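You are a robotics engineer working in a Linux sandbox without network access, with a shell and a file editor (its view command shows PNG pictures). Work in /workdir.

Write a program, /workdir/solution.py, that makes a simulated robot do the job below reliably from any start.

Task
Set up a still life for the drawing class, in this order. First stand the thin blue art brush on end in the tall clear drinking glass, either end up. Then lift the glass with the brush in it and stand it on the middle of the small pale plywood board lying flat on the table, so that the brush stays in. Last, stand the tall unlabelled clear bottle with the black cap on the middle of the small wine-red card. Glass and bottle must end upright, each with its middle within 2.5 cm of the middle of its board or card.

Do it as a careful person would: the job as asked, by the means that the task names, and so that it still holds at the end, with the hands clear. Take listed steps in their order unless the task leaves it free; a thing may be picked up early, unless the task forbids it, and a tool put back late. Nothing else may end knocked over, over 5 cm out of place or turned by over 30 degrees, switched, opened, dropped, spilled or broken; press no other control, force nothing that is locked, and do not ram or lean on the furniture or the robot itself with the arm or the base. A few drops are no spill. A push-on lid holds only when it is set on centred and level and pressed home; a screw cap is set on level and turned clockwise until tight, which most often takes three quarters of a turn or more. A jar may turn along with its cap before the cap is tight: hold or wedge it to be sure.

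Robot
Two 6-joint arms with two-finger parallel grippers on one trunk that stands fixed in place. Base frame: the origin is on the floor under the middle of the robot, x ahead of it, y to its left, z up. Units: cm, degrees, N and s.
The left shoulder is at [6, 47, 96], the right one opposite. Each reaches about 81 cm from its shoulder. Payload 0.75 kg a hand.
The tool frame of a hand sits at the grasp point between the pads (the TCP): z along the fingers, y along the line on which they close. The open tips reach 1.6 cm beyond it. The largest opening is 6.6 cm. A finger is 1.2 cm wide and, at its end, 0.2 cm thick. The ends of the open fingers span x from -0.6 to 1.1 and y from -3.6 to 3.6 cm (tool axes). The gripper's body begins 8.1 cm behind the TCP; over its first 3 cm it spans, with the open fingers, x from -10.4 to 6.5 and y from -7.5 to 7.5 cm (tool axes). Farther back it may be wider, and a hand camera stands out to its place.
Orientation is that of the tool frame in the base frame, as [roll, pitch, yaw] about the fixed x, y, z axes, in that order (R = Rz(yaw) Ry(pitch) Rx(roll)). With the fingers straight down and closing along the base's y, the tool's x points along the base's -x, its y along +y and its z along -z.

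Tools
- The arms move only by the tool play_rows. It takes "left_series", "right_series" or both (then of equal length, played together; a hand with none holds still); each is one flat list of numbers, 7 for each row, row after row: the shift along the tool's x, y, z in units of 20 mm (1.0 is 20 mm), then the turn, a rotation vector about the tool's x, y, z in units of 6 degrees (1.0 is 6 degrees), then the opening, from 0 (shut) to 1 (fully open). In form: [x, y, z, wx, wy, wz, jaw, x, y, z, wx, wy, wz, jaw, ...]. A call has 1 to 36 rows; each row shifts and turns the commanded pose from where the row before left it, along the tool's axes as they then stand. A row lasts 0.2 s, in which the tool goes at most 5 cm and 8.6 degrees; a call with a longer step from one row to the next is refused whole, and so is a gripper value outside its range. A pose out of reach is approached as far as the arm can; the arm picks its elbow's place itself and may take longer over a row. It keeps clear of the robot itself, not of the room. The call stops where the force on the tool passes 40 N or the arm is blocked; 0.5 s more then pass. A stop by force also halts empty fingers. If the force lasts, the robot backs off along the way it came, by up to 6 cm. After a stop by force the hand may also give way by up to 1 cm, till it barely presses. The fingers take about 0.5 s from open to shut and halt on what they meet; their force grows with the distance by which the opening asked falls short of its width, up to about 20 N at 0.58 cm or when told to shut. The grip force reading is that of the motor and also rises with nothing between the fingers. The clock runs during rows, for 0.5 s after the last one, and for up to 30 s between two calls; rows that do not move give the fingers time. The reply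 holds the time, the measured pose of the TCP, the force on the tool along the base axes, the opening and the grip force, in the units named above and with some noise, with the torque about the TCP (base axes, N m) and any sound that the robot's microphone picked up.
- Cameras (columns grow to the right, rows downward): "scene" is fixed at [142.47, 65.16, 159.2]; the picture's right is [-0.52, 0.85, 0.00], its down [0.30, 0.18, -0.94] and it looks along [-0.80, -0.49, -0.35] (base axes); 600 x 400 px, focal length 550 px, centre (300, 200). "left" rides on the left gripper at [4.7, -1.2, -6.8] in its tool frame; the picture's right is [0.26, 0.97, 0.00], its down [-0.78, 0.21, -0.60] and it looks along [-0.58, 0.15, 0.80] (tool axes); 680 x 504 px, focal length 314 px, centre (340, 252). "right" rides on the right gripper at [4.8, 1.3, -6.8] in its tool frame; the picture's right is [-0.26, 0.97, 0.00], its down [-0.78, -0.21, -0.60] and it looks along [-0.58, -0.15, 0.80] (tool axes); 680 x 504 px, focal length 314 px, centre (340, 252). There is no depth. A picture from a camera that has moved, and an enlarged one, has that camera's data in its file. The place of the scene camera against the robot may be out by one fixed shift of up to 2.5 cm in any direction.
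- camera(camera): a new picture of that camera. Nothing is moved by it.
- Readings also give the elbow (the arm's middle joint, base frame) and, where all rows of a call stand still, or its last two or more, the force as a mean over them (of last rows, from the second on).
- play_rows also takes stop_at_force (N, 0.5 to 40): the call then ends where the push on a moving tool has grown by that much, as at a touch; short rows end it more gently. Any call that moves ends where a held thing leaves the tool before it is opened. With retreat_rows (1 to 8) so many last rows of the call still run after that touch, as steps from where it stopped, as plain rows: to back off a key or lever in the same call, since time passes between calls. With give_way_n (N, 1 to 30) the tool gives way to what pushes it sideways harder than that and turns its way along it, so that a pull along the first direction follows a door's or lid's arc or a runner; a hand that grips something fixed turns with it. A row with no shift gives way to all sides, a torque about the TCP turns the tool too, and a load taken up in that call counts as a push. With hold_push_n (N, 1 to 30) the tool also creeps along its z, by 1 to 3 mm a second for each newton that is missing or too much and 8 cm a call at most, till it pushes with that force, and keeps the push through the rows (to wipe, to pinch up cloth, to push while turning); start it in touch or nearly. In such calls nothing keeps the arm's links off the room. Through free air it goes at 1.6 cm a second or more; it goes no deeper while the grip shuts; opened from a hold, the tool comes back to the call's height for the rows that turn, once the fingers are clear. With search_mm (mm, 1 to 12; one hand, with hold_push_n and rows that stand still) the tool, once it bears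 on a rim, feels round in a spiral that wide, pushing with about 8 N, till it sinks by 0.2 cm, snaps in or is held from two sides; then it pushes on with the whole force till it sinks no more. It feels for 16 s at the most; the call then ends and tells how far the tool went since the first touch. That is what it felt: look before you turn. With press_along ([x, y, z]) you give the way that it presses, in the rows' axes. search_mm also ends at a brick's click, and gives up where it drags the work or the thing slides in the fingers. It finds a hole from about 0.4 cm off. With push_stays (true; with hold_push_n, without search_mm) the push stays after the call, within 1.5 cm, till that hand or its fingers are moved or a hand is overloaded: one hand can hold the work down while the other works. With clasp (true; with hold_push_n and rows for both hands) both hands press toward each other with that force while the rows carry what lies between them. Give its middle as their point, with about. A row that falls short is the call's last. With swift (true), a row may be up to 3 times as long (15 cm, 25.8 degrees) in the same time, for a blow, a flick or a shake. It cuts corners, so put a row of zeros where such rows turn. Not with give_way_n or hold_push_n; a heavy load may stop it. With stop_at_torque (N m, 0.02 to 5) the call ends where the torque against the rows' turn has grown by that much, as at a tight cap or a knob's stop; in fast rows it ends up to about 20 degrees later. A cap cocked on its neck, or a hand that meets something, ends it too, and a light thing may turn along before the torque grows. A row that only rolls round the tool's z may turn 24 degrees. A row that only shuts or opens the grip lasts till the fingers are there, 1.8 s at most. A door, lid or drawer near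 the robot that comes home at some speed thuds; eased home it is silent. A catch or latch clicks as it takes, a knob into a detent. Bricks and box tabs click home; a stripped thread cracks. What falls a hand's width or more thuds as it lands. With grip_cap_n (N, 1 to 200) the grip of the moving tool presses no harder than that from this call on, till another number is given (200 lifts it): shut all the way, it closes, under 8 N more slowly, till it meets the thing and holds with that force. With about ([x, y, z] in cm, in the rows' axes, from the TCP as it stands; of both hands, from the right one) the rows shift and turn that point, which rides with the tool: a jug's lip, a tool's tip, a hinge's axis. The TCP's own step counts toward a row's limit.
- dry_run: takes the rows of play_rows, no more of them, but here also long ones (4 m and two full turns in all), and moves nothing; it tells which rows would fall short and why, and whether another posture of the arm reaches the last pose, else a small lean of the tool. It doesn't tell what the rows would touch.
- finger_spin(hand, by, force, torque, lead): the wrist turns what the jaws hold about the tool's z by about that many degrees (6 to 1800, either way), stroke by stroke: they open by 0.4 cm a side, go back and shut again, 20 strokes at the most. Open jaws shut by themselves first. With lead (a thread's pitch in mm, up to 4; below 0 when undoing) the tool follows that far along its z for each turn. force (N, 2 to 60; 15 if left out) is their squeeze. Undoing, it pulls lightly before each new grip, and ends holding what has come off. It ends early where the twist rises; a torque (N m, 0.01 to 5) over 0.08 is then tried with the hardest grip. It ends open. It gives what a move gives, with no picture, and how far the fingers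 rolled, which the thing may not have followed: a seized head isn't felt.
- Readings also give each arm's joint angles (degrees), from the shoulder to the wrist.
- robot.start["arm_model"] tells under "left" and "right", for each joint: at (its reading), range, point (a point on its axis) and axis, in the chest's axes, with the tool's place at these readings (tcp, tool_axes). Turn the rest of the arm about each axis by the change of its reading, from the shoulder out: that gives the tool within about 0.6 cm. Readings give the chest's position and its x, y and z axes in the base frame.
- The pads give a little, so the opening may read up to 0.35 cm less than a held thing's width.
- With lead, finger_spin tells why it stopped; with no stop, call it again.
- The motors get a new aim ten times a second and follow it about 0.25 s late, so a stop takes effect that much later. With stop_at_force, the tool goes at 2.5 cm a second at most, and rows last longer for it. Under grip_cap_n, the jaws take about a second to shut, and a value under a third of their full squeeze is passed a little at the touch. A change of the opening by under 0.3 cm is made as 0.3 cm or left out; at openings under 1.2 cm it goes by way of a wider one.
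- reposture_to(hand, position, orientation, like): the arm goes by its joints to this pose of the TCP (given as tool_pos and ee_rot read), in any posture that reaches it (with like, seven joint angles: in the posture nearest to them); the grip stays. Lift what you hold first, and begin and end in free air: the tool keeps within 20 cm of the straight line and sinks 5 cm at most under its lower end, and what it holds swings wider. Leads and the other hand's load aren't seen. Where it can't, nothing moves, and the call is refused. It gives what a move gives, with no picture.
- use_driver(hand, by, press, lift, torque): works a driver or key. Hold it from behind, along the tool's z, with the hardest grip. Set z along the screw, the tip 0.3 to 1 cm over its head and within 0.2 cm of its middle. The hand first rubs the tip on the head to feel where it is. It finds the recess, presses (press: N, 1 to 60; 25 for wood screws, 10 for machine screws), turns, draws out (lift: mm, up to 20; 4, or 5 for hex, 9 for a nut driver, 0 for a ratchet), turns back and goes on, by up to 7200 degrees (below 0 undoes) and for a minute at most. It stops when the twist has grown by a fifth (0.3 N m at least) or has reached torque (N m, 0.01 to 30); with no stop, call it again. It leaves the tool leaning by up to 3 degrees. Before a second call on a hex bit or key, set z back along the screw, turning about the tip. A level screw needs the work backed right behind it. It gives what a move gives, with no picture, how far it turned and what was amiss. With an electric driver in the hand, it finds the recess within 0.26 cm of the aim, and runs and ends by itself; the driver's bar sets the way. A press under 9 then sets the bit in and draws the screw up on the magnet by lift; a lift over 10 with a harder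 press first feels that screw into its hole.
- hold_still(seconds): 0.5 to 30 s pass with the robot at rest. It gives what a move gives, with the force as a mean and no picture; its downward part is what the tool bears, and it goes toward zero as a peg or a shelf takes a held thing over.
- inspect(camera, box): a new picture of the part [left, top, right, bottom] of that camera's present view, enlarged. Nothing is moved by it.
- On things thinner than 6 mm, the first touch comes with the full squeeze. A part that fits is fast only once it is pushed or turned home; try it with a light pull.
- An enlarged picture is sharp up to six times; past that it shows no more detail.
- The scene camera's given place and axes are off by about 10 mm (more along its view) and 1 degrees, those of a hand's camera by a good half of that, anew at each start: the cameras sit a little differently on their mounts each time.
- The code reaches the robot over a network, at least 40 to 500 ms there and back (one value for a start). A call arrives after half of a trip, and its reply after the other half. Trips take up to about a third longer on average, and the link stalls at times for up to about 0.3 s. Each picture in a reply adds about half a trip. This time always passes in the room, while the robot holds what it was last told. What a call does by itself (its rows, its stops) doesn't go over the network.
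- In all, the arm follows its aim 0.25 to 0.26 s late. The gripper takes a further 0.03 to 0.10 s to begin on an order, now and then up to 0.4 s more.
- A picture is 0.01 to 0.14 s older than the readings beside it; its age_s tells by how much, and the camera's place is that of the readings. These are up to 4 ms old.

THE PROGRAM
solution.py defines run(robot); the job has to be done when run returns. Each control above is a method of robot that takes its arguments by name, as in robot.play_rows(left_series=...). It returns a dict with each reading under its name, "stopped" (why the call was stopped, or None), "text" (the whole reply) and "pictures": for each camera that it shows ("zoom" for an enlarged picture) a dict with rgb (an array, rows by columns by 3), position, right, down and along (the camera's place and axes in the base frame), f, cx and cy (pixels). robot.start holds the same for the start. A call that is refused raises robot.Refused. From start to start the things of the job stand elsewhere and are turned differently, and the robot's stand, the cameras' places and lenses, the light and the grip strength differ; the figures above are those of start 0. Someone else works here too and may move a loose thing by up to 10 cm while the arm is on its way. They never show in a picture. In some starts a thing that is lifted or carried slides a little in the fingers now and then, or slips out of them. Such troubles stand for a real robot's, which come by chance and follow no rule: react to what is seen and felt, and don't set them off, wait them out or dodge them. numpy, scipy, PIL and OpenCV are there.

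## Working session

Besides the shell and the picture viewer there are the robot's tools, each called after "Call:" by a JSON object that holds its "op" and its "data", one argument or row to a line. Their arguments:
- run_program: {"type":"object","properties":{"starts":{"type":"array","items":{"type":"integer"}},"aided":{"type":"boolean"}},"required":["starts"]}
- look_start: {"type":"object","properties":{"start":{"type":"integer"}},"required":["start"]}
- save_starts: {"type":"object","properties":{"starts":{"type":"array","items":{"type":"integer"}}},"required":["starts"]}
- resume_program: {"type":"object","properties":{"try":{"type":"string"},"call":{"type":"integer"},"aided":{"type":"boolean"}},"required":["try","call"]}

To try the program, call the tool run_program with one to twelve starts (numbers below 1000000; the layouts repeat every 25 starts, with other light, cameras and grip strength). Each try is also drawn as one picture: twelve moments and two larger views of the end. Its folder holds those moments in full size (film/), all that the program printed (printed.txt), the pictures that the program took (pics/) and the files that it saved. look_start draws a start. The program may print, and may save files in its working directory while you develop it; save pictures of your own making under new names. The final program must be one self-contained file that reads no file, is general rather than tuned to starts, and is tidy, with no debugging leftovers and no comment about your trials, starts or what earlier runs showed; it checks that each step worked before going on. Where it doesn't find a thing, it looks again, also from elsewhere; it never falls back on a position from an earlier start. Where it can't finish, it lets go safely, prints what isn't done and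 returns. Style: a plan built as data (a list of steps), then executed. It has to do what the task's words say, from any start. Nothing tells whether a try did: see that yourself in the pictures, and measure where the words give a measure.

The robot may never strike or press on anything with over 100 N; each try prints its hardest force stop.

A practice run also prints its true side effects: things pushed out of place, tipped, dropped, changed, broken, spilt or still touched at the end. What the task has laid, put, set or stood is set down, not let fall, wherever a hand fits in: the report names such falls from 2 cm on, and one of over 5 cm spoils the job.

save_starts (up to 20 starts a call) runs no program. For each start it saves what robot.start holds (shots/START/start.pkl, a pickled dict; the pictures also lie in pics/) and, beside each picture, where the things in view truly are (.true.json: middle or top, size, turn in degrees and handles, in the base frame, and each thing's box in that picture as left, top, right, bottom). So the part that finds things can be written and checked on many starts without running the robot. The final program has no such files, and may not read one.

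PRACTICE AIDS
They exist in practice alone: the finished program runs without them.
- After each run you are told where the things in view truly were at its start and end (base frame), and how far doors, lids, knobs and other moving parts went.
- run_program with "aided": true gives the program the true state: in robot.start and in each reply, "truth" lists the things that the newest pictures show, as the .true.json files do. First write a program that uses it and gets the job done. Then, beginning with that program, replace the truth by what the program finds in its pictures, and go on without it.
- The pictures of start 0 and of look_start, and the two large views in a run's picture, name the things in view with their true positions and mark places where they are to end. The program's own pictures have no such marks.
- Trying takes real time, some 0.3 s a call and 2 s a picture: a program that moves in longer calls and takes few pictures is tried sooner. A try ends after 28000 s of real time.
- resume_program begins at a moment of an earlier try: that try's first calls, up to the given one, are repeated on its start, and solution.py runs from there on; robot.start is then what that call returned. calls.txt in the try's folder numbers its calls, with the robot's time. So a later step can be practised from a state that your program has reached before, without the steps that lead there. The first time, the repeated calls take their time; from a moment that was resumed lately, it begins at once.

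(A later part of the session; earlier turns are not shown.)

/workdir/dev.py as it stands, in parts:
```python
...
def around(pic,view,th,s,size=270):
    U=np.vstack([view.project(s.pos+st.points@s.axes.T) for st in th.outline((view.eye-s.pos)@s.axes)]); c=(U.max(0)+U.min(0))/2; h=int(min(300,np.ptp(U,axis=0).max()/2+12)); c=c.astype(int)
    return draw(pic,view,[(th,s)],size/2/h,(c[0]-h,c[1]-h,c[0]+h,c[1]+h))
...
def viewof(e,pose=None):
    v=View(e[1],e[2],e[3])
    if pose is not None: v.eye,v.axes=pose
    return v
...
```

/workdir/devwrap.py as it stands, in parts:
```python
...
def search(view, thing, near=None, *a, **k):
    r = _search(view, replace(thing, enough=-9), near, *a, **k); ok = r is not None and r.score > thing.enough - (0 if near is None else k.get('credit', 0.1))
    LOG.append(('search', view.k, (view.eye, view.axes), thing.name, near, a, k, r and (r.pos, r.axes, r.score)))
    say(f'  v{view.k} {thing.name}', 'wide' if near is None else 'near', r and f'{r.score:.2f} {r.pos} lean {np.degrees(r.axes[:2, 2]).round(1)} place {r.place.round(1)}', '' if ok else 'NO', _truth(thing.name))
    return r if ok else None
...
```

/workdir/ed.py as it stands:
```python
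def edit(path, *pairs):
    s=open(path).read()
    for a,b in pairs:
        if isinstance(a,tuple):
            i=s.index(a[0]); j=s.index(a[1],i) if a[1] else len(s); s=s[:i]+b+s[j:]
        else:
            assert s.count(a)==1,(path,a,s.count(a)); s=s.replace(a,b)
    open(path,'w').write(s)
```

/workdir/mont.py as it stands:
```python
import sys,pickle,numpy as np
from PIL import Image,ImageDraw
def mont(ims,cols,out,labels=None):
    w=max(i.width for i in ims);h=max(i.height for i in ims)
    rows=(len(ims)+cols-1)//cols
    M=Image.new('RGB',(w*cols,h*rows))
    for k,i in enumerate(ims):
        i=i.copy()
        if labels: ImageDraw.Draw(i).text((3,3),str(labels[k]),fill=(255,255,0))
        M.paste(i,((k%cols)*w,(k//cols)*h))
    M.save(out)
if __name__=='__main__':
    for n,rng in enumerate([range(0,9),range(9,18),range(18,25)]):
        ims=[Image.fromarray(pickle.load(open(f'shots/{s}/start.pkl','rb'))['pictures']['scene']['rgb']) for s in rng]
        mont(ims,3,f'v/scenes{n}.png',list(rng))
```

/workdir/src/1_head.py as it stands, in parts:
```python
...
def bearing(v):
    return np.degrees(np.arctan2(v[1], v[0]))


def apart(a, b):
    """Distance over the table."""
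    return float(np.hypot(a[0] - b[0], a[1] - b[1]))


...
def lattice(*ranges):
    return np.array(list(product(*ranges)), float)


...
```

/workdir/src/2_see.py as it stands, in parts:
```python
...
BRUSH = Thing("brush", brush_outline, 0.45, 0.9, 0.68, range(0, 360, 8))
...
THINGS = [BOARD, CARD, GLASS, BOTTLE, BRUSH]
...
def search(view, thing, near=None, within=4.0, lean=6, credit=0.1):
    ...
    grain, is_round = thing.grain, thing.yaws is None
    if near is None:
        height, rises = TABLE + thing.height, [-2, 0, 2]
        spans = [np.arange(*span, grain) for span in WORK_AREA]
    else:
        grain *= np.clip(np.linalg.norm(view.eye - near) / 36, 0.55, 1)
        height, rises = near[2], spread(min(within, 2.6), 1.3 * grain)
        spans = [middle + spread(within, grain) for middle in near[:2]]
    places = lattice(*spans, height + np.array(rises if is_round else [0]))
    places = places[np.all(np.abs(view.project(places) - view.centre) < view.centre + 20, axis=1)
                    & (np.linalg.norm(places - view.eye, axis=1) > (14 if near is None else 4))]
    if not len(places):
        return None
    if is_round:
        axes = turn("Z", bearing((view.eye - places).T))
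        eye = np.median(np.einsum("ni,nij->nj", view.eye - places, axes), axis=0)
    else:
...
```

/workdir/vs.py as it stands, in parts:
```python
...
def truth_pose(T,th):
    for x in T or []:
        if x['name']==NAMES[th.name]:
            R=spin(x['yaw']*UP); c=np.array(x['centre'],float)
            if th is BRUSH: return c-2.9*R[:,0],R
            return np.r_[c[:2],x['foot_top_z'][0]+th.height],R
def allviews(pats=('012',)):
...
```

```bash
cd /workdir && cat src/6_stand.py src/7_plan.py devwrap.py build.sh sv.py
```

```text
# ---------------------------------------------------------------- glass and bottle onto board and card

@dataclass(frozen=True)
class SideGrip:
    below: float        # the TCP below the origin of the thing's outline
    pitch: float        # of the fingers, so that the gripper clears the table
    widths: tuple       # the range of openings at which the thing is held

    def tool(self, point, heading, back=0.0, up=0.0):
        return point - back * along(heading) + up * UP, side_grip(heading, self.pitch)


SIDE_GRIPS = {GLASS: SideGrip(3.5, 13.0, (5.0, 6.45)), BOTTLE: SideGrip(2.4, 3.0, (2.0, 4.6))}
STATIONS = [(14.0, 9.0), (8.5, 4.5), (4.2, 1.8)]    # behind and above the grip, where the hand looks
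CLEAR = 1.8                                         # under a carried thing
DRAG = 0.3                                          # how far the open fingers may draw it back with them


def carry_height(cell, thing, target):
    return max(cell.poses[target][0][2], cell.poses[thing][0][2] - thing.height) + CLEAR


def side_options(cell, arm, thing, point, stations, rise):
    """Cost of each heading from which the hand can come to a grip point and go straight up from it."""
    options = {}
    for aside in range(-84, 85, 7):
        heading = bearing(point - arm.shoulder) + aside
        poses = [SIDE_GRIPS[thing].tool(point, heading, *station) for station in [*stations, (0, -0.7), (0, rise)]]
        path = arm.line(*poses, spare=0.7)
        if path is not None:
            room = (cell.gaps(arm, arm.hull(path), skip=thing)[:, 1:]).min()
            if room > 1.5:
                options[heading] = strain(arm, path) + 3 * ramp(room, 6, 1.5) + abs(abs(aside) - 30) / 60
    return options


def carry_way(cell, arm, thing, start, end, spare=0.0):
    """The way of a carried thing between two tool poses, bent round what stands between; None if there is none."""
    load = body(thing, compose(invert(start), (start[0] + SIDE_GRIPS[thing].below * UP, np.eye(3))))
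    across = np.cross(UP, end[0] - start[0]) / max(apart(end[0], start[0]), 1)
    halfway = spin(Rotation.from_matrix(end[1] @ start[1].T).as_rotvec(degrees=True) / 2) @ start[1]
    for bend in (0, 5, -5, 10, -10, 16, -16):
        path = arm.line(start, ((start[0] + end[0]) / 2 + bend * across, halfway), end, spare=spare)
        if path is None:
            continue
        gaps, pos = cell.gaps(arm, arm.hull(path, load=load), skip=thing)[:, 1:], arm.forward(path)[0]
        if thing is BOTTLE and BOARD in cell.poses:
            gaps = np.c_[gaps, [cell.beyond(BOARD, point) - 3.2 for point in pos]]
        gaps = np.c_[gaps, pos[:, 0] - WORK_AREA[0][0]]
        if np.all(gaps >= np.minimum(3.5, np.minimum(gaps[0], gaps[-1]) - 0.4)):
            return path
    return None


def plan_move(cell, thing, target):
    """The arm, and its headings for taking the thing and for setting it down."""
    grip = SIDE_GRIPS[thing]
    source, goal = cell.poses[thing][0] - grip.below * UP, cell.poses[target][0] + (thing.height - grip.below) * UP
    height = carry_height(cell, thing, target) + thing.height - grip.below
    for arm in cell.nearest_arms((source + goal) / 2):
        cell.park(cell.other(arm))
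        takes = side_options(cell, arm, thing, source, STATIONS, height - source[2])
        puts = side_options(cell, arm, thing, goal, STATIONS[1:], height - goal[2])
        if thing is GLASS and cell.lean is not None:
            takes = {way: cost + 3 * ramp(along(way) @ cell.lean, -0.3, -0.8) for way, cost in takes.items()}
        for take, put in sorted(product(takes, puts), key=lambda p: takes[p[0]] + puts[p[1]] + abs(p[0] - p[1]) / 80):
            if carry_way(cell, arm, thing, grip.tool(source, take, up=height - source[2]),
                         grip.tool(goal, put, up=height - goal[2]), spare=0.4) is not None:
                return arm, take, put
    raise Trouble(f"no hand can bring the {thing.name} to the {target.name}")


def close_in(cell, arm, thing, heading):
    """Bring the open fingers round a standing thing from the side, station by station."""
    grip = SIDE_GRIPS[thing]
    below, nominal = grip.below, side_grip(heading, grip.pitch)
    sighting, first, uprights = None, None, []
    point, axes = cell.poses[thing][0] - below * UP, nominal
    for back, up in STATIONS + STATIONS[-1:] * 3:
        if first:
            arm.glide(grip.tool(point, heading, back, up)[0], axes, speed=0.35)
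        view, before = arm.look(), point
        if first:
            sighting = search(view, thing, arm.pos + error.T @ (point + below * UP - arm.pos), 1.5)
        else:
            sighting = search(view, thing, point + below * UP, 5)
        if not sighting:
            raise cell.lose(thing)
        uprights.append(sighting.axes[:, 2])
        level = swing(unit(np.sum(uprights, axis=0)), UP)
        offset = level @ (sighting.pos - arm.pos) - below * UP
        first = first or (arm.pos, sighting.pos - arm.pos)
        drift = bearing(arm.pos - first[0]) - bearing(level @ (first[1] - sighting.pos + arm.pos))
        yaw = np.clip((drift + 180) % 360 - 180, -5, 5) * ramp(apart(arm.pos, first[0]), 2, 8)
        error = spin(yaw * UP) @ level
        point, axes = arm.pos + spin(yaw * UP) @ offset, error.T @ nominal
        cell.poses[thing] = np.r_[point[:2], cell.poses[thing][0][2]], np.eye(3)
        aside = abs(np.cross(along(heading), point - arm.pos)[2])
        if back == STATIONS[-1][0] and aside < (0.2 if thing is GLASS else 0.4) and apart(point, before) < 0.6:
            break
    else:
        if aside > 0.5:
            raise Trouble(f"the hand won't line up with the {thing.name}")
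    arm.glide(point - 0.5 * along(heading), axes, speed=0.2)
    return point


def check_hold(arm):
    """Note how the glass or bottle hangs in the fingers now, by the hand's own camera."""
    thing, view = arm.held, arm.look()
    sighting = search(view, thing, arm.carried[0] - 0.8 * UP, 2.6, lean=12, credit=0.25)
    if not sighting or sighting.pos[2] - arm.pos[2] < SIDE_GRIPS[thing].below - 2:
        raise Trouble(f"the {thing.name} has slid in the fingers")
    arm.hold = compose(invert(arm.pose), (sighting.pos, sighting.axes))


def keep_level(arm, level):
    """Bring the held thing's origin to a height, however it has slid."""
    for _ in range(3):
        check_hold(arm)
        rise = level - arm.carried[0][2]
        if abs(rise) < 0.5:
            return
        arm.glide(*shifted(arm.pose, rise * UP), speed=0.2, within=0.3)


def take_standing(cell, arm, thing, heading):
    grip = SIDE_GRIPS[thing]
    cell.travel(arm, arm.solve(*grip.tool(cell.poses[thing][0] - grip.below * UP, heading, *STATIONS[0])))
    point = close_in(cell, arm, thing, heading)
    arm.set_jaw(0)
    if not grip.widths[0] < arm.width < grip.widths[1]:
        raise Trouble(f"the fingers missed the {thing.name}")
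    arm.held, arm.taken_at = thing, arm.pose
    arm.hold = compose(invert(arm.pose), (point + grip.below * UP, np.eye(3)))
    del cell.poses[thing]


def carry(cell, arm, target, goal, level):
    """Take the held thing over the target, with a look at the hold before it passes the target's edge."""
    for short_of in (5.5, -np.inf):
        end = np.r_[goal[0][:2], arm.pos[2] + level - arm.carried[0][2]], goal[1]
        path = carry_way(cell, arm, arm.held, arm.pose, end)
        if path is None:
            raise Trouble(f"the {arm.held.name} can't be brought to the {target.name}")
        count = np.argmax([cell.beyond(target, pos) < short_of for pos in arm.forward(path)[0]] + [True])
        if count > 1:
            arm.follow(path[:count], 0.3)
            keep_level(arm, level)


def release_standing(cell, arm, farthest):
    """Lower the held thing until it stands, open the fingers and draw them straight back."""
    thing = arm.held
    arm.touch_down(arm.pose, farthest)
    place = arm.carried[0]
    arm.set_jaw(OPENING)
    arm.held = None
    cell.poses[thing] = np.r_[place[:2], cell.rest(place) + thing.height], np.eye(3)
    pos, axes = arm.pose
    for back, up in ((3.0, 0.3), STATIONS[1]):
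        arm.glide(pos - back * along(bearing(axes[:, 2])) + up * UP, axes, speed=0.25)


def put_standing_down(cell, arm):
    """Set the held glass or bottle down where it is, or where it was taken if the board's edge may be under it."""
    if BOARD not in cell.poses or abs(cell.beyond(BOARD, arm.pos)) < 4.2:
        pos, axes = arm.taken_at
        path = carry_way(cell, arm, arm.held, arm.pose, (np.r_[pos[:2], arm.pos[2]], axes))
        if path is not None:
            arm.follow(path, 0.3)
    release_standing(cell, arm, 8.0)


def on_target(cell, thing, target):
    """Points on the target and on the thing when that stands on it."""
    pose = cell.poses[target]
    return np.vstack([extent(target, pose), extent(thing, shifted(pose, thing.height * UP))])


def stand_on(thing, target, cell):
    """Carry the glass or the bottle low over the table, line it up by the other hand's camera and set it down."""
    cell.find([BOARD, CARD, GLASS, BOTTLE])
    arm, take, put = plan_move(cell, thing, target)
    rest, height = cell.poses[thing][0][2] - thing.height, carry_height(cell, thing, target)
    take_standing(cell, arm, thing, take)
    check_hold(arm)
    level, axes = arm.carried[0][2] + height - rest, spin((put - take) * UP) @ arm.axes
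    arm.glide(*shifted(arm.pose, (height - rest) * UP), speed=0.2, within=0.3)
    keep_level(arm, level)
    watcher, views, offset = cell.other(arm), None, np.zeros(3)
    for _ in range(6):
        middle = cell.poses[target][0]
        carry(cell, arm, target, (middle + offset, axes), level)
        expected = np.r_[(arm.pos - offset)[:2], height + thing.height + arm.carried[0][2] - level]
        from_here = [cell.anchor(watcher.look(), target)] if views else []
        views = views or cell.watch(watcher, target, on_target(cell, thing, target), 36, 48)
        for view in chain(from_here, views):
            sighting = view and search(view, thing, expected, 4, lean=9, credit=0.18)
            if sighting or apart(middle, cell.poses[target][0]) > 0:
                break
        else:
            raise Trouble(f"can't see the {thing.name} over the {target.name}")
        if apart(middle, cell.poses[target][0]) > 0:
            views = None
            continue
        foot = sighting.foot(thing, expected[2] - thing.height)
        offset = (arm.pos - foot) * [1, 1, 0]
        if apart(foot, middle) < 1.2:
            break
    else:
        raise Trouble(f"the {thing.name} won't line up with the {target.name}")
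    carry(cell, arm, target, (middle + offset + DRAG * along(put), axes), level)
    release_standing(cell, arm, CLEAR + 3)


def stands_on(thing, target, cell):
    """Look whether the thing stands upright well within the allowed distance of the target's middle."""
    cell.find([thing, target])
    middle = cell.poses[target][0]
    if apart(cell.poses[thing][0], middle) > 7:
        return False
    for view in cell.watch(cell.nearest_arms(middle)[0], target, on_target(cell, thing, target), 34, 48):
        middle = cell.poses[target][0]
        sighting = search(view, thing, middle + thing.height * UP, 5)
        if sighting:
            foot = sighting.foot(thing, middle[2])
            cell.poses[thing] = np.r_[foot[:2], middle[2] + thing.height], np.eye(3)
            return apart(foot, middle) < 1.9
    cell.lose(thing)
    return False


# ---------------------------------------------------------------- the plan

@dataclass(frozen=True)
class Step:
    aim: str
    do: callable
    holds: callable


PLAN = [
    Step("stand the brush in the glass", put_brush_in_glass, brush_is_in_glass),
    Step("stand the glass on the board", partial(stand_on, GLASS, BOARD), partial(stands_on, GLASS, BOARD)),
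    Step("stand the bottle on the card", partial(stand_on, BOTTLE, CARD), partial(stands_on, BOTTLE, CARD)),
]
ATTEMPTS = 5    # at each step


def let_go(cell, arm):
    """Put back what a hand still holds, and get its open fingers away from the things."""
    if arm.held and not arm.slipped:
        arm.set_jaw(0)
    if arm.held and (arm.slipped or arm.width < 0.15):
        arm.held, arm.slipped, cell.lost_at = None, False, arm.pos
    if arm.held:
        (put_brush_back if arm.held is BRUSH else put_standing_down)(cell, arm)
    if arm.pos[0] > WORK_AREA[0][0] - 6 and arm.pos[2] < TABLE + 24:
        if arm.jaw < BRUSH_JAW / OPENING:
            arm.set_jaw(BRUSH_JAW if arm.pos[2] < TABLE + 6 else OPENING)
        arm.withdraw()
    if arm.jaw < 1:
        arm.set_jaw(OPENING)


def guarded(action, cell):
    """An action's result; after a trouble, None, with the hands free again."""
    troubles = (Trouble, cell.robot.Refused)
    try:
        if not any(arm.held for arm in cell.arms.values()):
            return action(cell)
    except troubles as trouble:
        print(f"Trouble: {trouble}.")
    for arm in cell.arms.values():
        for _ in range(3):
            with suppress(*troubles):
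                let_go(cell, arm)
                break
    return None


def park_arms(cell):
    for arm in cell.arms.values():
        cell.park(arm)


def run(robot):
    """Work at the first step that doesn't hold; after each attempt, check it and all steps before it."""
    cell, done, attempts = Cell(robot), 0, [0] * len(PLAN)
    while done < len(PLAN) and attempts[done] < ATTEMPTS:
        attempts[done] += 1
        guarded(PLAN[done].do, cell)
        done = next((k for k, step in enumerate(PLAN[:done + 1]) if not guarded(step.holds, cell)), done + 1)
    guarded(park_arms, cell)
    print("Not done: " + "; ".join(step.aim for step in PLAN[done:]) + "." if PLAN[done:] else "Done.")


# ---- development logging
import pickle, time, traceback
from dataclasses import replace
LOG, TXT, CLOCK = [], [], [0.0]
np.set_printoptions(precision=2, suppress=True, linewidth=200)
def say(*a): TXT.append(f'{CLOCK[0]:5.0f} ' + ' '.join(str(x) for x in a))
def _wrap(owner, name, after=None, before=None):
    f = owner[name] if isinstance(owner, dict) else getattr(owner, name)
    def g(*a, **k):
        if before: before(*a, **k)
        r = f(*a, **k)
        if after: after(r, *a, **k)
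        return r
    owner.__setitem__(name, g) if isinstance(owner, dict) else setattr(owner, name, g)
_vinit = View.__init__
def _vi(self, picture, pose=None, fingers=()):
    _vinit(self, picture, pose, fingers); self.k = sum(e[0] == 'view' for e in LOG); LOG.append(('view', picture, pose, fingers, TRUTH[0]))
View.__init__ = _vi
TRUTH = [None]; FORCE = [{}]; NOW = [None]
def _near(arm):
    return ' '.join(f"{SHORT[t['name']]}{np.array(t['centre'])}" for t in NOW[0] or [] if SHORT.get(t['name']) in ('glass', 'bottle', 'brush') and apart(t['centre'], arm.pos) < 11)
SHORT = {'art brush': 'brush', 'tall glass': 'glass', 'drawing ink bottle': 'bottle', 'rough plywood blank': 'board', 'book cover board': 'card'}
def _truth(name):
    for t in TRUTH[0] or []:
        if SHORT.get(t['name']) == name: return f"true {np.array(t['centre']).round(1)}"
    return ''
_search = search
def search(view, thing, near=None, *a, **k):
    r = _search(view, replace(thing, enough=-9), near, *a, **k); ok = r is not None and r.score > thing.enough - (0 if near is None else k.get('credit', 0.1))
    LOG.append(('search', view.k, (view.eye, view.axes), thing.name, near, a, k, r and (r.pos, r.axes, r.score)))
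    say(f'  v{view.k} {thing.name}', 'wide' if near is None else 'near', r and f'{r.score:.2f} {r.pos} lean {np.degrees(r.axes[:2, 2]).round(1)} place {r.place.round(1)}', '' if ok else 'NO', _truth(thing.name))
    return r if ok else None
def _pb(r, views, places, axes):
    LOG.append(('pick', [v.k for v in views], [(v.eye, v.axes) for v in views], 'brush', (r.pos, r.axes, r.score)))
    say(f'  v{[v.k for v in views]} brush {r.score:.2f} ends', body(BRUSH, (r.pos, r.axes))[[0, -1]].round(1).tolist(), _truth('brush'))
_wrap(globals(), 'pick_brush_pose', _pb)
import sys
def _st(r, views, thing, *a, **k):
    if sys._getframe(2).f_code.co_name not in ('search', '<genexpr>', 'pick_brush_pose'):
        LOG.append(('search', views[0].k, (views[0].eye, views[0].axes), thing.name, None, a, k, (r.pos, r.axes, r.score)))
        say(f'  v{views[0].k} settle {thing.name} {r.score:.2f} {r.pos} yaw {bearing(r.axes[:, 0]):.1f} lean {np.degrees(r.axes[:2, 2]).round(1)}', _truth(thing.name))
_wrap(globals(), 'settle', _st)
_wrap(globals(), 'plan_brush_grip', lambda r, c: say('brush grip', r[0].side, r[1]))
_wrap(globals(), 'plan_move', lambda r, c, t, g: say('move', t.name, r[0].side, round(r[1]), round(r[2])))
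_wrap(Arm, 'set_jaw', lambda r, s, w: say(s.side, 'jaw', w, '->', s.width, s.pos, _near(s)))
_wrap(Arm, 'follow', lambda r, s, path, speed=1, free=True: say(f'    {s.side[0]} to', s.forward(path[-1])[0], 'off', s.pos - s.forward(path[-1])[0], '' if free else 'touch', f'w{s.width} f{FORCE[0].get(s.side + "_finger_force")}' if s.held else '', _near(s)))
def _check(step):
    def holds(cell):
        say('CHECK', step.aim); r = step.holds(cell); say('  ->', r); LOG.append(('check', step.aim, r)); return r
    def do(cell):
        say('DO', step.aim); LOG.append(('do', step.aim)); return step.do(cell)
    return Step(step.aim, do, holds)
PLAN = [_check(step) for step in PLAN]
_wrap(Arm, 'look', lambda r, s: LOG.append(('state', r.k, s.side, {a.side: (a.pose, a.held and a.held.name, a.hold, a.taken_at, a.width) for a in CELL[0].arms.values()}, {t.name: p for t, p in CELL[0].poses.items()})))
CELL = [None]
_wrap(Cell, '__init__', lambda r, s, robot: CELL.__setitem__(0, s))
_tinit = Trouble.__init__
def _ti(self, *a): _tinit(self, *a); say('TROUBLE', *a)
Trouble.__init__ = _ti
class _Robot:
    def __init__(s, r): s.r = r; s.start = r.start; s.Refused = r.Refused; s.n = 0
    def __getattr__(s, n):
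        def f(**k):
            r = getattr(s.r, n)(**k); s.n += 1
            if 'clock' in r: CLOCK[0] = r['clock']
            if r.get('truth') and r.get('pictures'): TRUTH[0] = r['truth']
            NOW[0] = r.get('truth'); FORCE[0] = r
            if r.get('stopped') or 'out of reach' in r.get('text', ''): say('STOP call', s.n, r['stopped'], '|', r['text'][:400].replace('\n', ' '))
            elif 'sound' in r.get('text', '') or 'heard' in r.get('text', ''): say('SOUND call', s.n, r['text'][-200:].replace('\n', ' '))
            return r
        return f
_run = run
def run(robot):
    try: _run(_Robot(robot))
    except Exception: say(traceback.format_exc()); print('CRASH', traceback.format_exc()[-100:])
    finally:
        T = {SHORT.get(t['name']): t['centre'] for t in (robot.camera(camera='scene').get('truth') or [])} if robot.start.get('truth') else {}
        if all(n in T for n in SHORT.values()): print(f"OFF glass {apart(T['glass'], T['board']):.1f} bottle {apart(T['bottle'], T['card']):.1f}")
        open('log.txt', 'w').write('\n'.join(TXT) + '\n'); pickle.dump(LOG, open('log.pkl', 'wb'))
#!/bin/bash
cd /workdir; cat src/*.py > solution.py; [ "$1" = final ] || cat devwrap.py >> solution.py; python3 -m py_compile solution.py
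# show views of a run with what was found: sv.py run k1 k2 ... [-z zoom] [-c cols]
from dev import *
a=sys.argv[1:]; z=1.0; cols=2; crop=False
if '-z' in a: i=a.index('-z'); z=float(a[i+1]); del a[i:i+2]
if '-c' in a: i=a.index('-c'); cols=int(a[i+1]); del a[i:i+2]
if '-a' in a: a.remove('-a'); crop=True
L,V=runlog(a[0]); ims=[]; labs=[]
for k in map(int,a[1:]):
    im=Image.fromarray(V[k][1]['rgb']); im=im.resize((int(im.width*z),int(im.height*z)),Image.BICUBIC); d=ImageDraw.Draw(im); lab=f'v{k}'
    for e in L:
        if e[0]=='search' and e[1]==k and e[7] is not None: pose,name,r=e[2],e[3],e[7]
        elif e[0]=='pick' and k in e[1]: pose,name,r=e[2][e[1].index(k)],e[3],e[4]
        else: continue
        cam=Camera(V[k][1],pose); lab+=f' {name} {r[2]:.2f}'
        if crop:
            ims.append(around(V[k][1],cam,THINGS[name],Sighting(r[0],r[1],cam.eye,r[2]),int(300*z))); labs.append(f'v{k} {name} {r[2]:.2f}'); continue
        for st in THINGS[name].outline((cam.eye-r[0])@r[1]):
            for u in (cam.project(r[0]+st.points@r[1].T)+.5)*z: d.ellipse([u[0]-.8,u[1]-.8,u[0]+.8,u[1]+.8],fill=(255,0,0))
    if not crop: ims.append(im); labs.append(lab)
mont(ims,cols,'v/a.png',labs)
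```

```bash
cd /workdir && OMP_NUM_THREADS=1 python3 sv.py 019_start21 24 25 26 27 28 -c 3 -z 0.95
```

```text
(no output)
```

View /workdir/v/a.png

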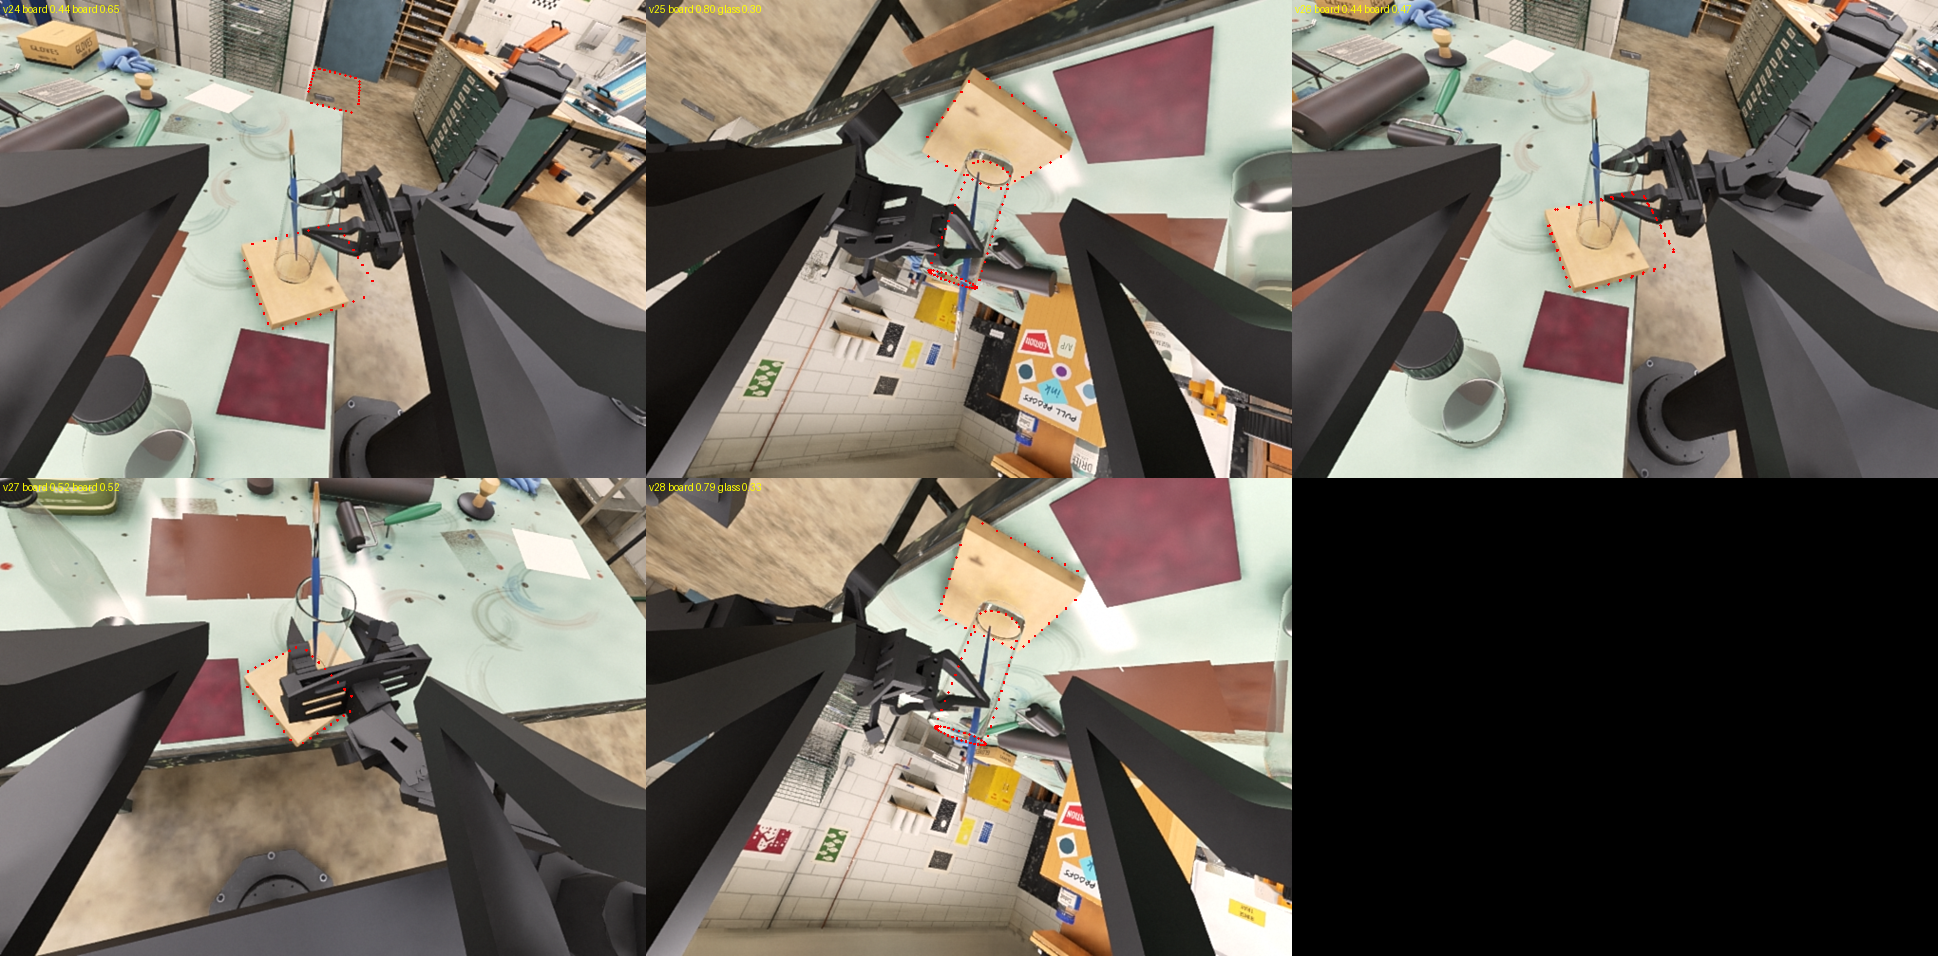

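```bash
cd /workdir && cat dev.py e1.py e2.py; ls runs | tr '\n' ' '
```

```text
import glob,pickle,time,sys,os,json
from dataclasses import replace
import numpy as np
np.set_printoptions(precision=2,suppress=True,linewidth=200)
exec(''.join(open(f).read() for f in sorted(glob.glob('/workdir/src/*.py'))))
from mont import mont,Image,ImageDraw
NAMES={'brush':'art brush','glass':'tall glass','bottle':'drawing ink bottle','board':'rough plywood blank','card':'book cover board'}
THINGS={t.name:t for t in (BRUSH,GLASS,BOTTLE,BOARD,CARD)}
def mkview(raw,lens):
    pic,(p,R),_,w=raw
    return View(pic,(p+R@lens[0],R@lens[1]),p+finger_corners(w)@R.T)
def draw(pic,view,items,z=2,box=None):
    im=Image.fromarray(pic['rgb']); 
    if box is None: box=(0,0,im.width,im.height)
    box=[int(b) for b in box]; im=im.crop(box).resize((int((box[2]-box[0])*z),int((box[3]-box[1])*z)),Image.BICUBIC); d=ImageDraw.Draw(im)
    for th,s in items:
        if s is None: continue
        for st in th.outline((view.eye-s.pos)@s.axes):
            for u in (view.project(s.pos+st.points@s.axes.T)+.5-box[:2])*z: d.ellipse([u[0]-1,u[1]-1,u[0]+1,u[1]+1],fill=(255,0,0))
    return im
def around(pic,view,th,s,size=270):
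    U=np.vstack([view.project(s.pos+st.points@s.axes.T) for st in th.outline((view.eye-s.pos)@s.axes)]); c=(U.max(0)+U.min(0))/2; h=int(min(300,np.ptp(U,axis=0).max()/2+12)); c=c.astype(int)
    return draw(pic,view,[(th,s)],size/2/h,(c[0]-h,c[1]-h,c[0]+h,c[1]+h))
def lenses(st,log):
    out={}
    for side in('left','right'):
        L=[raw for tag,sd,raw in log if sd==side]; br=np.max([st['pictures'][side]['rgb'].mean(2),L[0][0]['rgb'].mean(2)],0).astype(np.float32)
        out[side]=fit_lens(L[0][0],br,L[0][2],L[0][3])[0]
    return out
def rundir(r):
    return sorted(glob.glob(f'/workdir/runs/{r}*'))[-1]
def runlog(r):
    L=pickle.load(open(rundir(r)+'/log.pkl','rb')); V=[e for e in L if e[0]=='view']; return L,V
def viewof(e,pose=None):
    v=View(e[1],e[2],e[3])
    if pose is not None: v.eye,v.axes=pose
    return v
class FakeRobot:
    def __init__(s,n=0): s.start=pickle.load(open(f'/workdir/shots/{n}/start.pkl','rb'))
def layout(n):
    out={}
    for cam in('scene','left','right'):
        for x in json.load(open(f'/workdir/shots/{n}/pics/000_{cam}.true.json'))['things']:
            for k,v in NAMES.items():
                if x['name']==v:
                    th=THINGS[k]; R=spin(x['yaw']*UP); p=np.array([*x['centre'][:2],x['foot_top_z'][0]+th.height])
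                    if th is BRUSH: p=p-2.9*R[:,0]
                    out[th]=(p,R)
    return out
# near searches, true and false: e1.py thing step [NAME=value ...]
from vs import *
import dev
from multiprocessing import Pool
th=THINGS[sys.argv[1]]; step=int(sys.argv[2]); pats=('011','012')
for a in sys.argv[3:]:
    k,v=a.split('='); 
    if k=='runs': pats=v.split(',')
    else: setattr(dev,k,eval(v))
R=allviews(pats)
def job(i):
    r=R[i]; p=truth_pose(r['T'],th)
    if p is None or r['state'] is None: return
    v=viewof(r['e']); u=v.project(p[0]); d=np.linalg.norm(p[0]-v.eye)
    if not(20<u[0]<660 and 12<u[1]<480) or v.hidden[int(u[1]),int(u[0])] or d>60 or (p[0]-v.eye)@v.axes[:,2]<5: return
    if not any(s[3]==th.name for s in r['searches']): return
    rng=np.random.default_rng(i); t=time.time()
    s=search(v,replace(th,enough=-9),p[0]+rng.uniform(-1.5,1.5,3)*[1,1,.4],5); t=time.time()-t
    off=along(rng.uniform(0,360))*(13 if th.yaws is None else 20)
    f=search(v,replace(th,enough=-9),p[0]+off,5)
    if f and apart(f.place,p[0])<5: f=None
    return r['tag']+('h' if held(r)==th.name else ''),d,s.score,np.linalg.norm(s.place-p[0]),f and f.score,np.array(around(r['e'][1],v,th,s,200)),f and np.array(around(r['e'][1],v,th,f,200)),t
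with Pool(2) as p: Q=[q for q in p.map(job,range(0,len(R),step)) if q]
sc=np.array([q[2] for q in Q]); er=np.array([q[3] for q in Q]); fs=np.array([q[4] for q in Q if q[4] is not None])
print(len(Q),'true',np.percentile(sc,[0,2,5,10,25,50]),'err',np.percentile(er,[50,90,95,100]),'false',np.percentile(fs,[50,90,98,100]),'t',np.mean([q[7] for q in Q]).round(2))
A=sorted(Q,key=lambda q:q[2])[:12]+sorted(Q,key=lambda q:-q[3])[:8]; F=sorted([q for q in Q if q[4] is not None],key=lambda q:-q[4])[:4]
mont([Image.fromarray(q[5]) for q in A]+[Image.fromarray(q[6]) for q in F],8,'v/a.png',[f'{q[0]} {q[2]:.2f} e{q[3]:.1f}' for q in A]+[f'F {q[0]} {q[4]:.2f}' for q in F])
# foot against slab
from vs import *
from multiprocessing import Pool
R=allviews(sys.argv[1].split(',') if len(sys.argv)>1 else ('011','012'))
def job(i):
    r=R[i]; out=[]
    if r['state'] is None: return out
    for th,tg in((GLASS,BOARD),(BOTTLE,CARD)):
        names={s[3] for s in r['searches']}
        p,q=truth_pose(r['T'],th),truth_pose(r['T'],tg)
        if not {th.name,tg.name}<=names or p is None or q is None or apart(p[0],q[0])>6: continue
        v=viewof(r['e']); a=search(v,replace(tg,enough=-9),q[0],6); v=v.anchored(a,q[0])
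        s=search(v,replace(th,enough=-9),p[0]+[.7,-.7,0],4,lean=12)
        foot=s.pos-th.height*s.axes[:,2]; h=p[0][2]-th.height; ray=foot-v.eye; f2=v.eye+ray*(h-v.eye[2])/ray[2]
        out.append((r['tag']+('h' if held(r) else ''),th.name,round(a.score,2),round(s.score,2),(foot-p[0])[:2],(f2-p[0])[:2],round(foot[2]-h,1),np.degrees(s.axes[:2,2]).round(1)))
    return out
with Pool(2) as p: Q=sum(p.map(job,range(len(R))),[])
for h in(0,1):
    for th in('glass','bottle'):
        S=[q for q in Q if q[0].endswith('h')==h and q[1]==th]
        print('held' if h else 'stands',th,len(S),'old',np.percentile([np.hypot(*q[4]) for q in S],[50,90,100]),'new',np.percentile([np.hypot(*q[5]) for q in S],[50,90,100]))
        for q in sorted(S,key=lambda q:-np.hypot(*q[5]))[:4]: print('   ',*q)
003_start0 004_start0 004_start12 004_start4 005_start11 005_start13 006_start13 007_start25 007_start26 007_start27 008_start28 008_start29 008_start30 008_start31 008_start32 008_start33 008_start34 008_start35 008_start36 008_start37 008_start38 009_start0 010_start0 010_start4 011_start0 012_start1 012_start2 012_start3 012_start4 012_start5 012_start6 013_start1 014_start6 016_start1 016_start10 016_start2 016_start7 016_start8 016_start9 017_start10 018_start1 018_start14 018_start2 018_start9 019_start14 019_start15 019_start16 019_start17 019_start18 019_start19 019_start20 019_start21 
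```

```bash
cd /workdir && cat vs.py && cat > e4.py <<'EOF'
# replay all slab searches of some runs: e4.py runs
from vs import *
from multiprocessing import Pool
R=allviews(sys.argv[1].split(','))
for r in R:
    for s in r['searches']:
        if s[3] in('board','card') and s[4] is not None:
            p=truth_pose(r['T'],THINGS[s[3]])
            if s[7] is None or s[7][2]<0.72: print(r['tag'],s[3],s[7] and round(s[7][2],2))
print(sum(s[3] in('board','card') and s[4] is not None for r in R for s in r['searches']))
EOF
OMP_NUM_THREADS=1 python3 e4.py 016,017,018,019
```

```text
# all logged views with their circumstances
from dev import *
def truth_pose(T,th):
    for x in T or []:
        if x['name']==NAMES[th.name]:
            R=spin(x['yaw']*UP); c=np.array(x['centre'],float)
            if th is BRUSH: return c-2.9*R[:,0],R
            return np.r_[c[:2],x['foot_top_z'][0]+th.height],R
def allviews(pats=('012',)):
    out=[]
    for pat in pats:
      for d in sorted(glob.glob(f'/workdir/runs/{pat}*')):
        if not os.path.exists(d+'/log.pkl'): continue
        L=pickle.load(open(d+'/log.pkl','rb')); phase=''; k=-1; name=os.path.basename(d)
        for e in L:
            if e[0]=='do': phase='do '+e[1].split()[2]
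            elif e[0]=='check': phase='check'
            elif e[0]=='view': k+=1; cur=dict(run=name,k=k,e=e,T=e[4],phase=phase,searches=[],state=None,tag=f"{name.split('start')[1]}.{k}"); out.append(cur)
            elif e[0]=='state': cur['state']=e[2:]
            elif e[0]=='search': cur['searches'].append(e)
    return out
def held(r): return r['state'] and next((a[1] for a in r['state'][1].values() if a[1]),None)
def crop_at(r,pts,size=260,pad=12):
    cam=Camera(r['e'][1],r['e'][2]); U=cam.project(np.array(pts)); c=((U.max(0)+U.min(0))/2).astype(int); h=int(np.ptp(U,axis=0).max()/2+pad)
    return Image.fromarray(r['e'][1]['rgb']).crop((c[0]-h,c[1]-h,c[0]+h,c[1]+h)).resize((size,size),Image.BICUBIC)
1.2 board 0.55
1.3 board 0.4
1.42 board 0.71
10.17 board 0.67
10.18 board 0.7
10.19 board 0.57
10.20 board 0.61
10.21 board 0.66
10.22 board 0.63
10.28 board 0.7
10.34 board 0.63
10.41 board 0.58
10.42 board 0.43
10.43 board 0.55
10.44 board 0.43
10.45 board 0.62
10.46 board 0.67
10.52 board 0.52
10.53 board 0.39
10.54 board 0.58
10.55 board 0.4
10.56 board 0.67
10.57 board 0.67
10.63 board 0.55
10.64 board 0.56
10.65 board 0.34
10.66 board 0.69
10.67 board 0.7
10.70 board 0.59
2.26 card 0.71
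1.2 board 0.58
1.3 board 0.4
2.32 card 0.7
16.34 board 0.65
16.42 card 0.7
16.49 board 0.7
18.39 card 0.71
19.25 board 0.72
21.24 board 0.44
21.26 board 0.44
21.27 board 0.52
21.38 card 0.69
21.45 card 0.59
21.60 card 0.58
223
```

```bash
cd /workdir && cat > e4.py <<'EOF'
# replay all slab searches of some runs: e4.py runs
from vs import *
import dev
from multiprocessing import Pool
R=allviews(sys.argv[1].split(','))
J=[(i,s) for i,r in enumerate(R) for s in r['searches'] if s[3] in('board','card') and s[4] is not None]
def job(j):
    i,s=J[j]; r=R[i]; th=THINGS[s[3]]; p=truth_pose(r['T'],th)
    if p is None or apart(p[0],s[4])>7: return
    v=viewof(r['e'],s[2]); t=time.time(); a=search(v,replace(th,enough=-9),s[4],*s[5]); t=time.time()-t
    if a is None: return
    dy=(bearing(a.axes[:,0])-bearing(p[1][:,0])+90)%180-90
    return r['run'][:3]+' '+r['tag'],th.name,a.score,dy,apart(a.place,p[0]),t,np.array(around(r['e'][1],v,th,a,220))
with Pool(2) as p: Q=[q for q in p.map(job,range(len(J))) if q]
sc=np.array([q[2] for q in Q]); print(len(Q),np.percentile(sc,[0,2,5,10,25,50]),'t',np.mean([q[5] for q in Q]))
A=sorted(Q,key=lambda q:q[2]-0.3*(abs(q[3])>8))[:24]
for q in A: print(q[0],q[1],np.round(q[2:5],2))
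mont([Image.fromarray(q[6]) for q in A],8,'v/a.png',[f'{q[0]} {q[2]:.2f} y{q[3]:.0f} e{q[4]:.1f}' for q in A])
EOF
time OMP_NUM_THREADS=1 python3 e4.py 016,017,018,019
```

```text
218 [0.34 0.43 0.56 0.64 0.75 0.83] t 0.35131337117711336
019 21.24 board [  0.44 -88.41   5.68]
019 21.26 board [ 0.44 89.53  5.76]
019 21.27 board [ 0.52 86.48  6.61]
016 10.43 board [  0.55 -87.08   2.47]
016 10.41 board [  0.58 -87.47   3.28]
019 21.60 card [ 0.58 88.67  4.64]
019 21.45 card [ 0.59 88.51  4.11]
016 10.65 board [0.34 0.17 1.95]
016 10.53 board [ 0.39 -2.09  2.27]
016 10.67 board [  0.7  -88.25   7.22]
016 10.55 board [ 0.4  -1.53  1.81]
016 10.42 board [ 0.43 -1.77  1.32]
016 10.44 board [ 0.43 -0.72  1.33]
016 10.52 board [0.52 2.75 1.3 ]
016 10.63 board [0.55 2.5  1.12]
016 10.64 board [ 0.56 -0.31  2.29]
016 10.19 board [0.57 0.61 0.85]
016 10.54 board [0.58 2.47 1.2 ]
016 10.70 board [0.59 1.97 2.09]
016 10.20 board [0.61 0.88 1.13]
016 10.45 board [0.62 2.78 1.33]
016 10.34 board [0.63 3.49 0.9 ]
016 10.22 board [0.63 0.14 1.69]
019 16.34 board [0.65 3.92 1.82]
real	0m45.494s
user	1m26.167s
sys	0m2.553s
```

View /workdir/v/a.png

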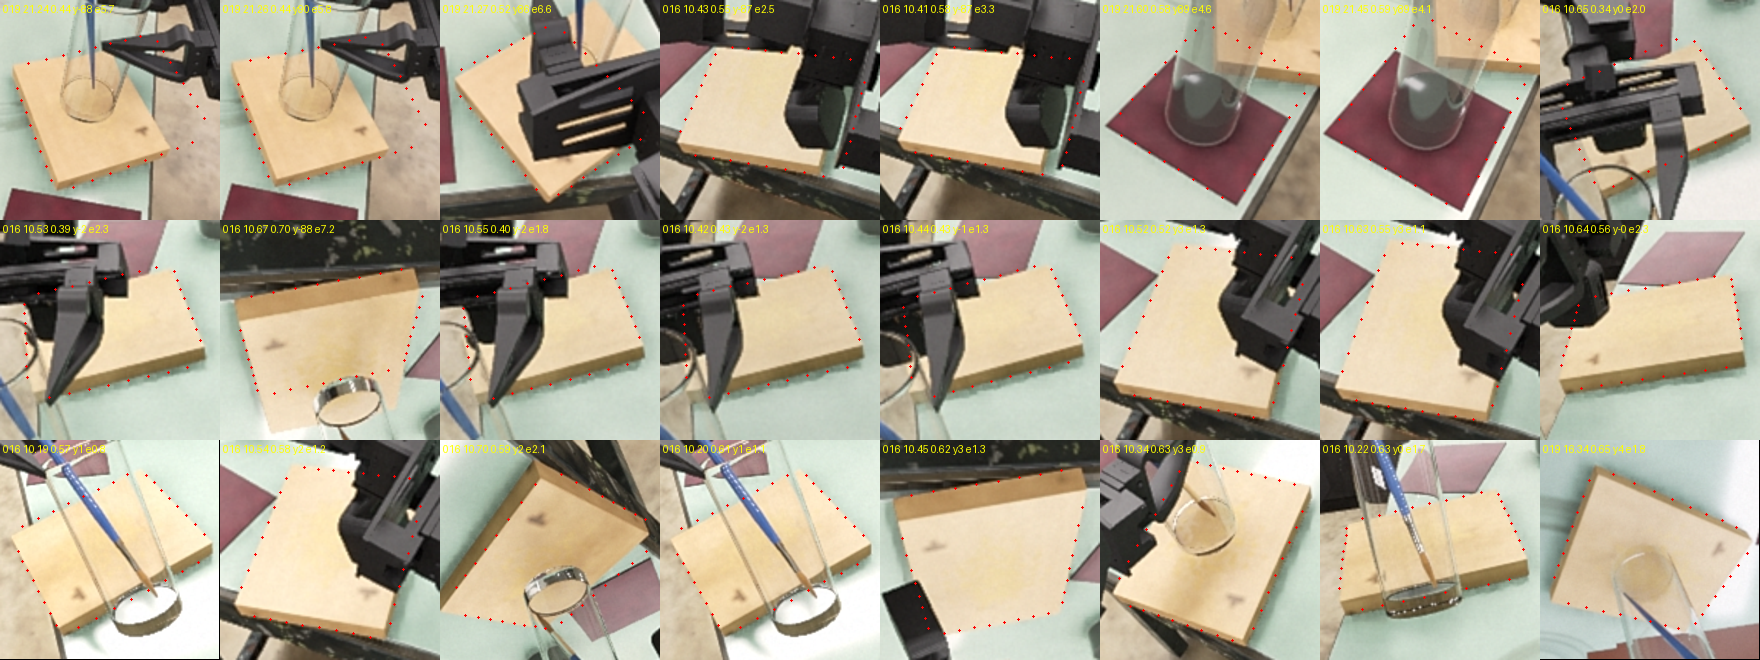

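```bash
cd /workdir && cp -r src src_v2 && python3 - <<'EOF'
from ed import edit
edit('src/2_see.py',("places = lattice(*spans, height + np.array(rises if is_round else [0]))","places = lattice(*spans, height + np.array([0] if thing is BRUSH else rises))"))
EOF
time OMP_NUM_THREADS=1 python3 e4.py 016,017,018,019
```

```text
218 [0.39 0.43 0.58 0.66 0.75 0.83] t 0.36943092805529953
019 21.24 board [  0.44 -88.41   5.68]
019 21.26 board [ 0.44 89.53  5.76]
019 21.27 board [ 0.52 86.6   6.69]
016 10.43 board [  0.55 -87.34   2.65]
019 21.60 card [ 0.58 88.52  4.57]
016 10.41 board [  0.59 -87.44   3.36]
019 21.45 card [ 0.59 88.53  4.1 ]
016 10.53 board [ 0.39 -1.91  1.06]
016 10.67 board [  0.7  -88.42   7.25]
016 10.55 board [ 0.4  -1.53  1.81]
016 10.42 board [ 0.41 -2.52  1.49]
016 10.65 board [0.41 0.09 2.42]
016 10.44 board [ 0.43 -0.93  1.29]
016 10.52 board [0.52 2.75 1.3 ]
016 10.63 board [0.55 2.15 0.91]
016 10.19 board [0.58 0.48 0.85]
016 10.54 board [0.59 2.43 1.27]
016 10.64 board [ 0.6  -0.58  1.49]
016 10.20 board [0.61 0.61 0.89]
016 10.45 board [0.62 2.61 1.33]
016 10.34 board [0.63 3.49 0.9 ]
016 10.22 board [ 0.64 -0.1   1.66]
019 16.34 board [0.65 3.92 1.82]
016 10.57 board [0.66 2.26 1.48]
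real	0m47.568s
user	1m30.167s
sys	0m2.564s
```

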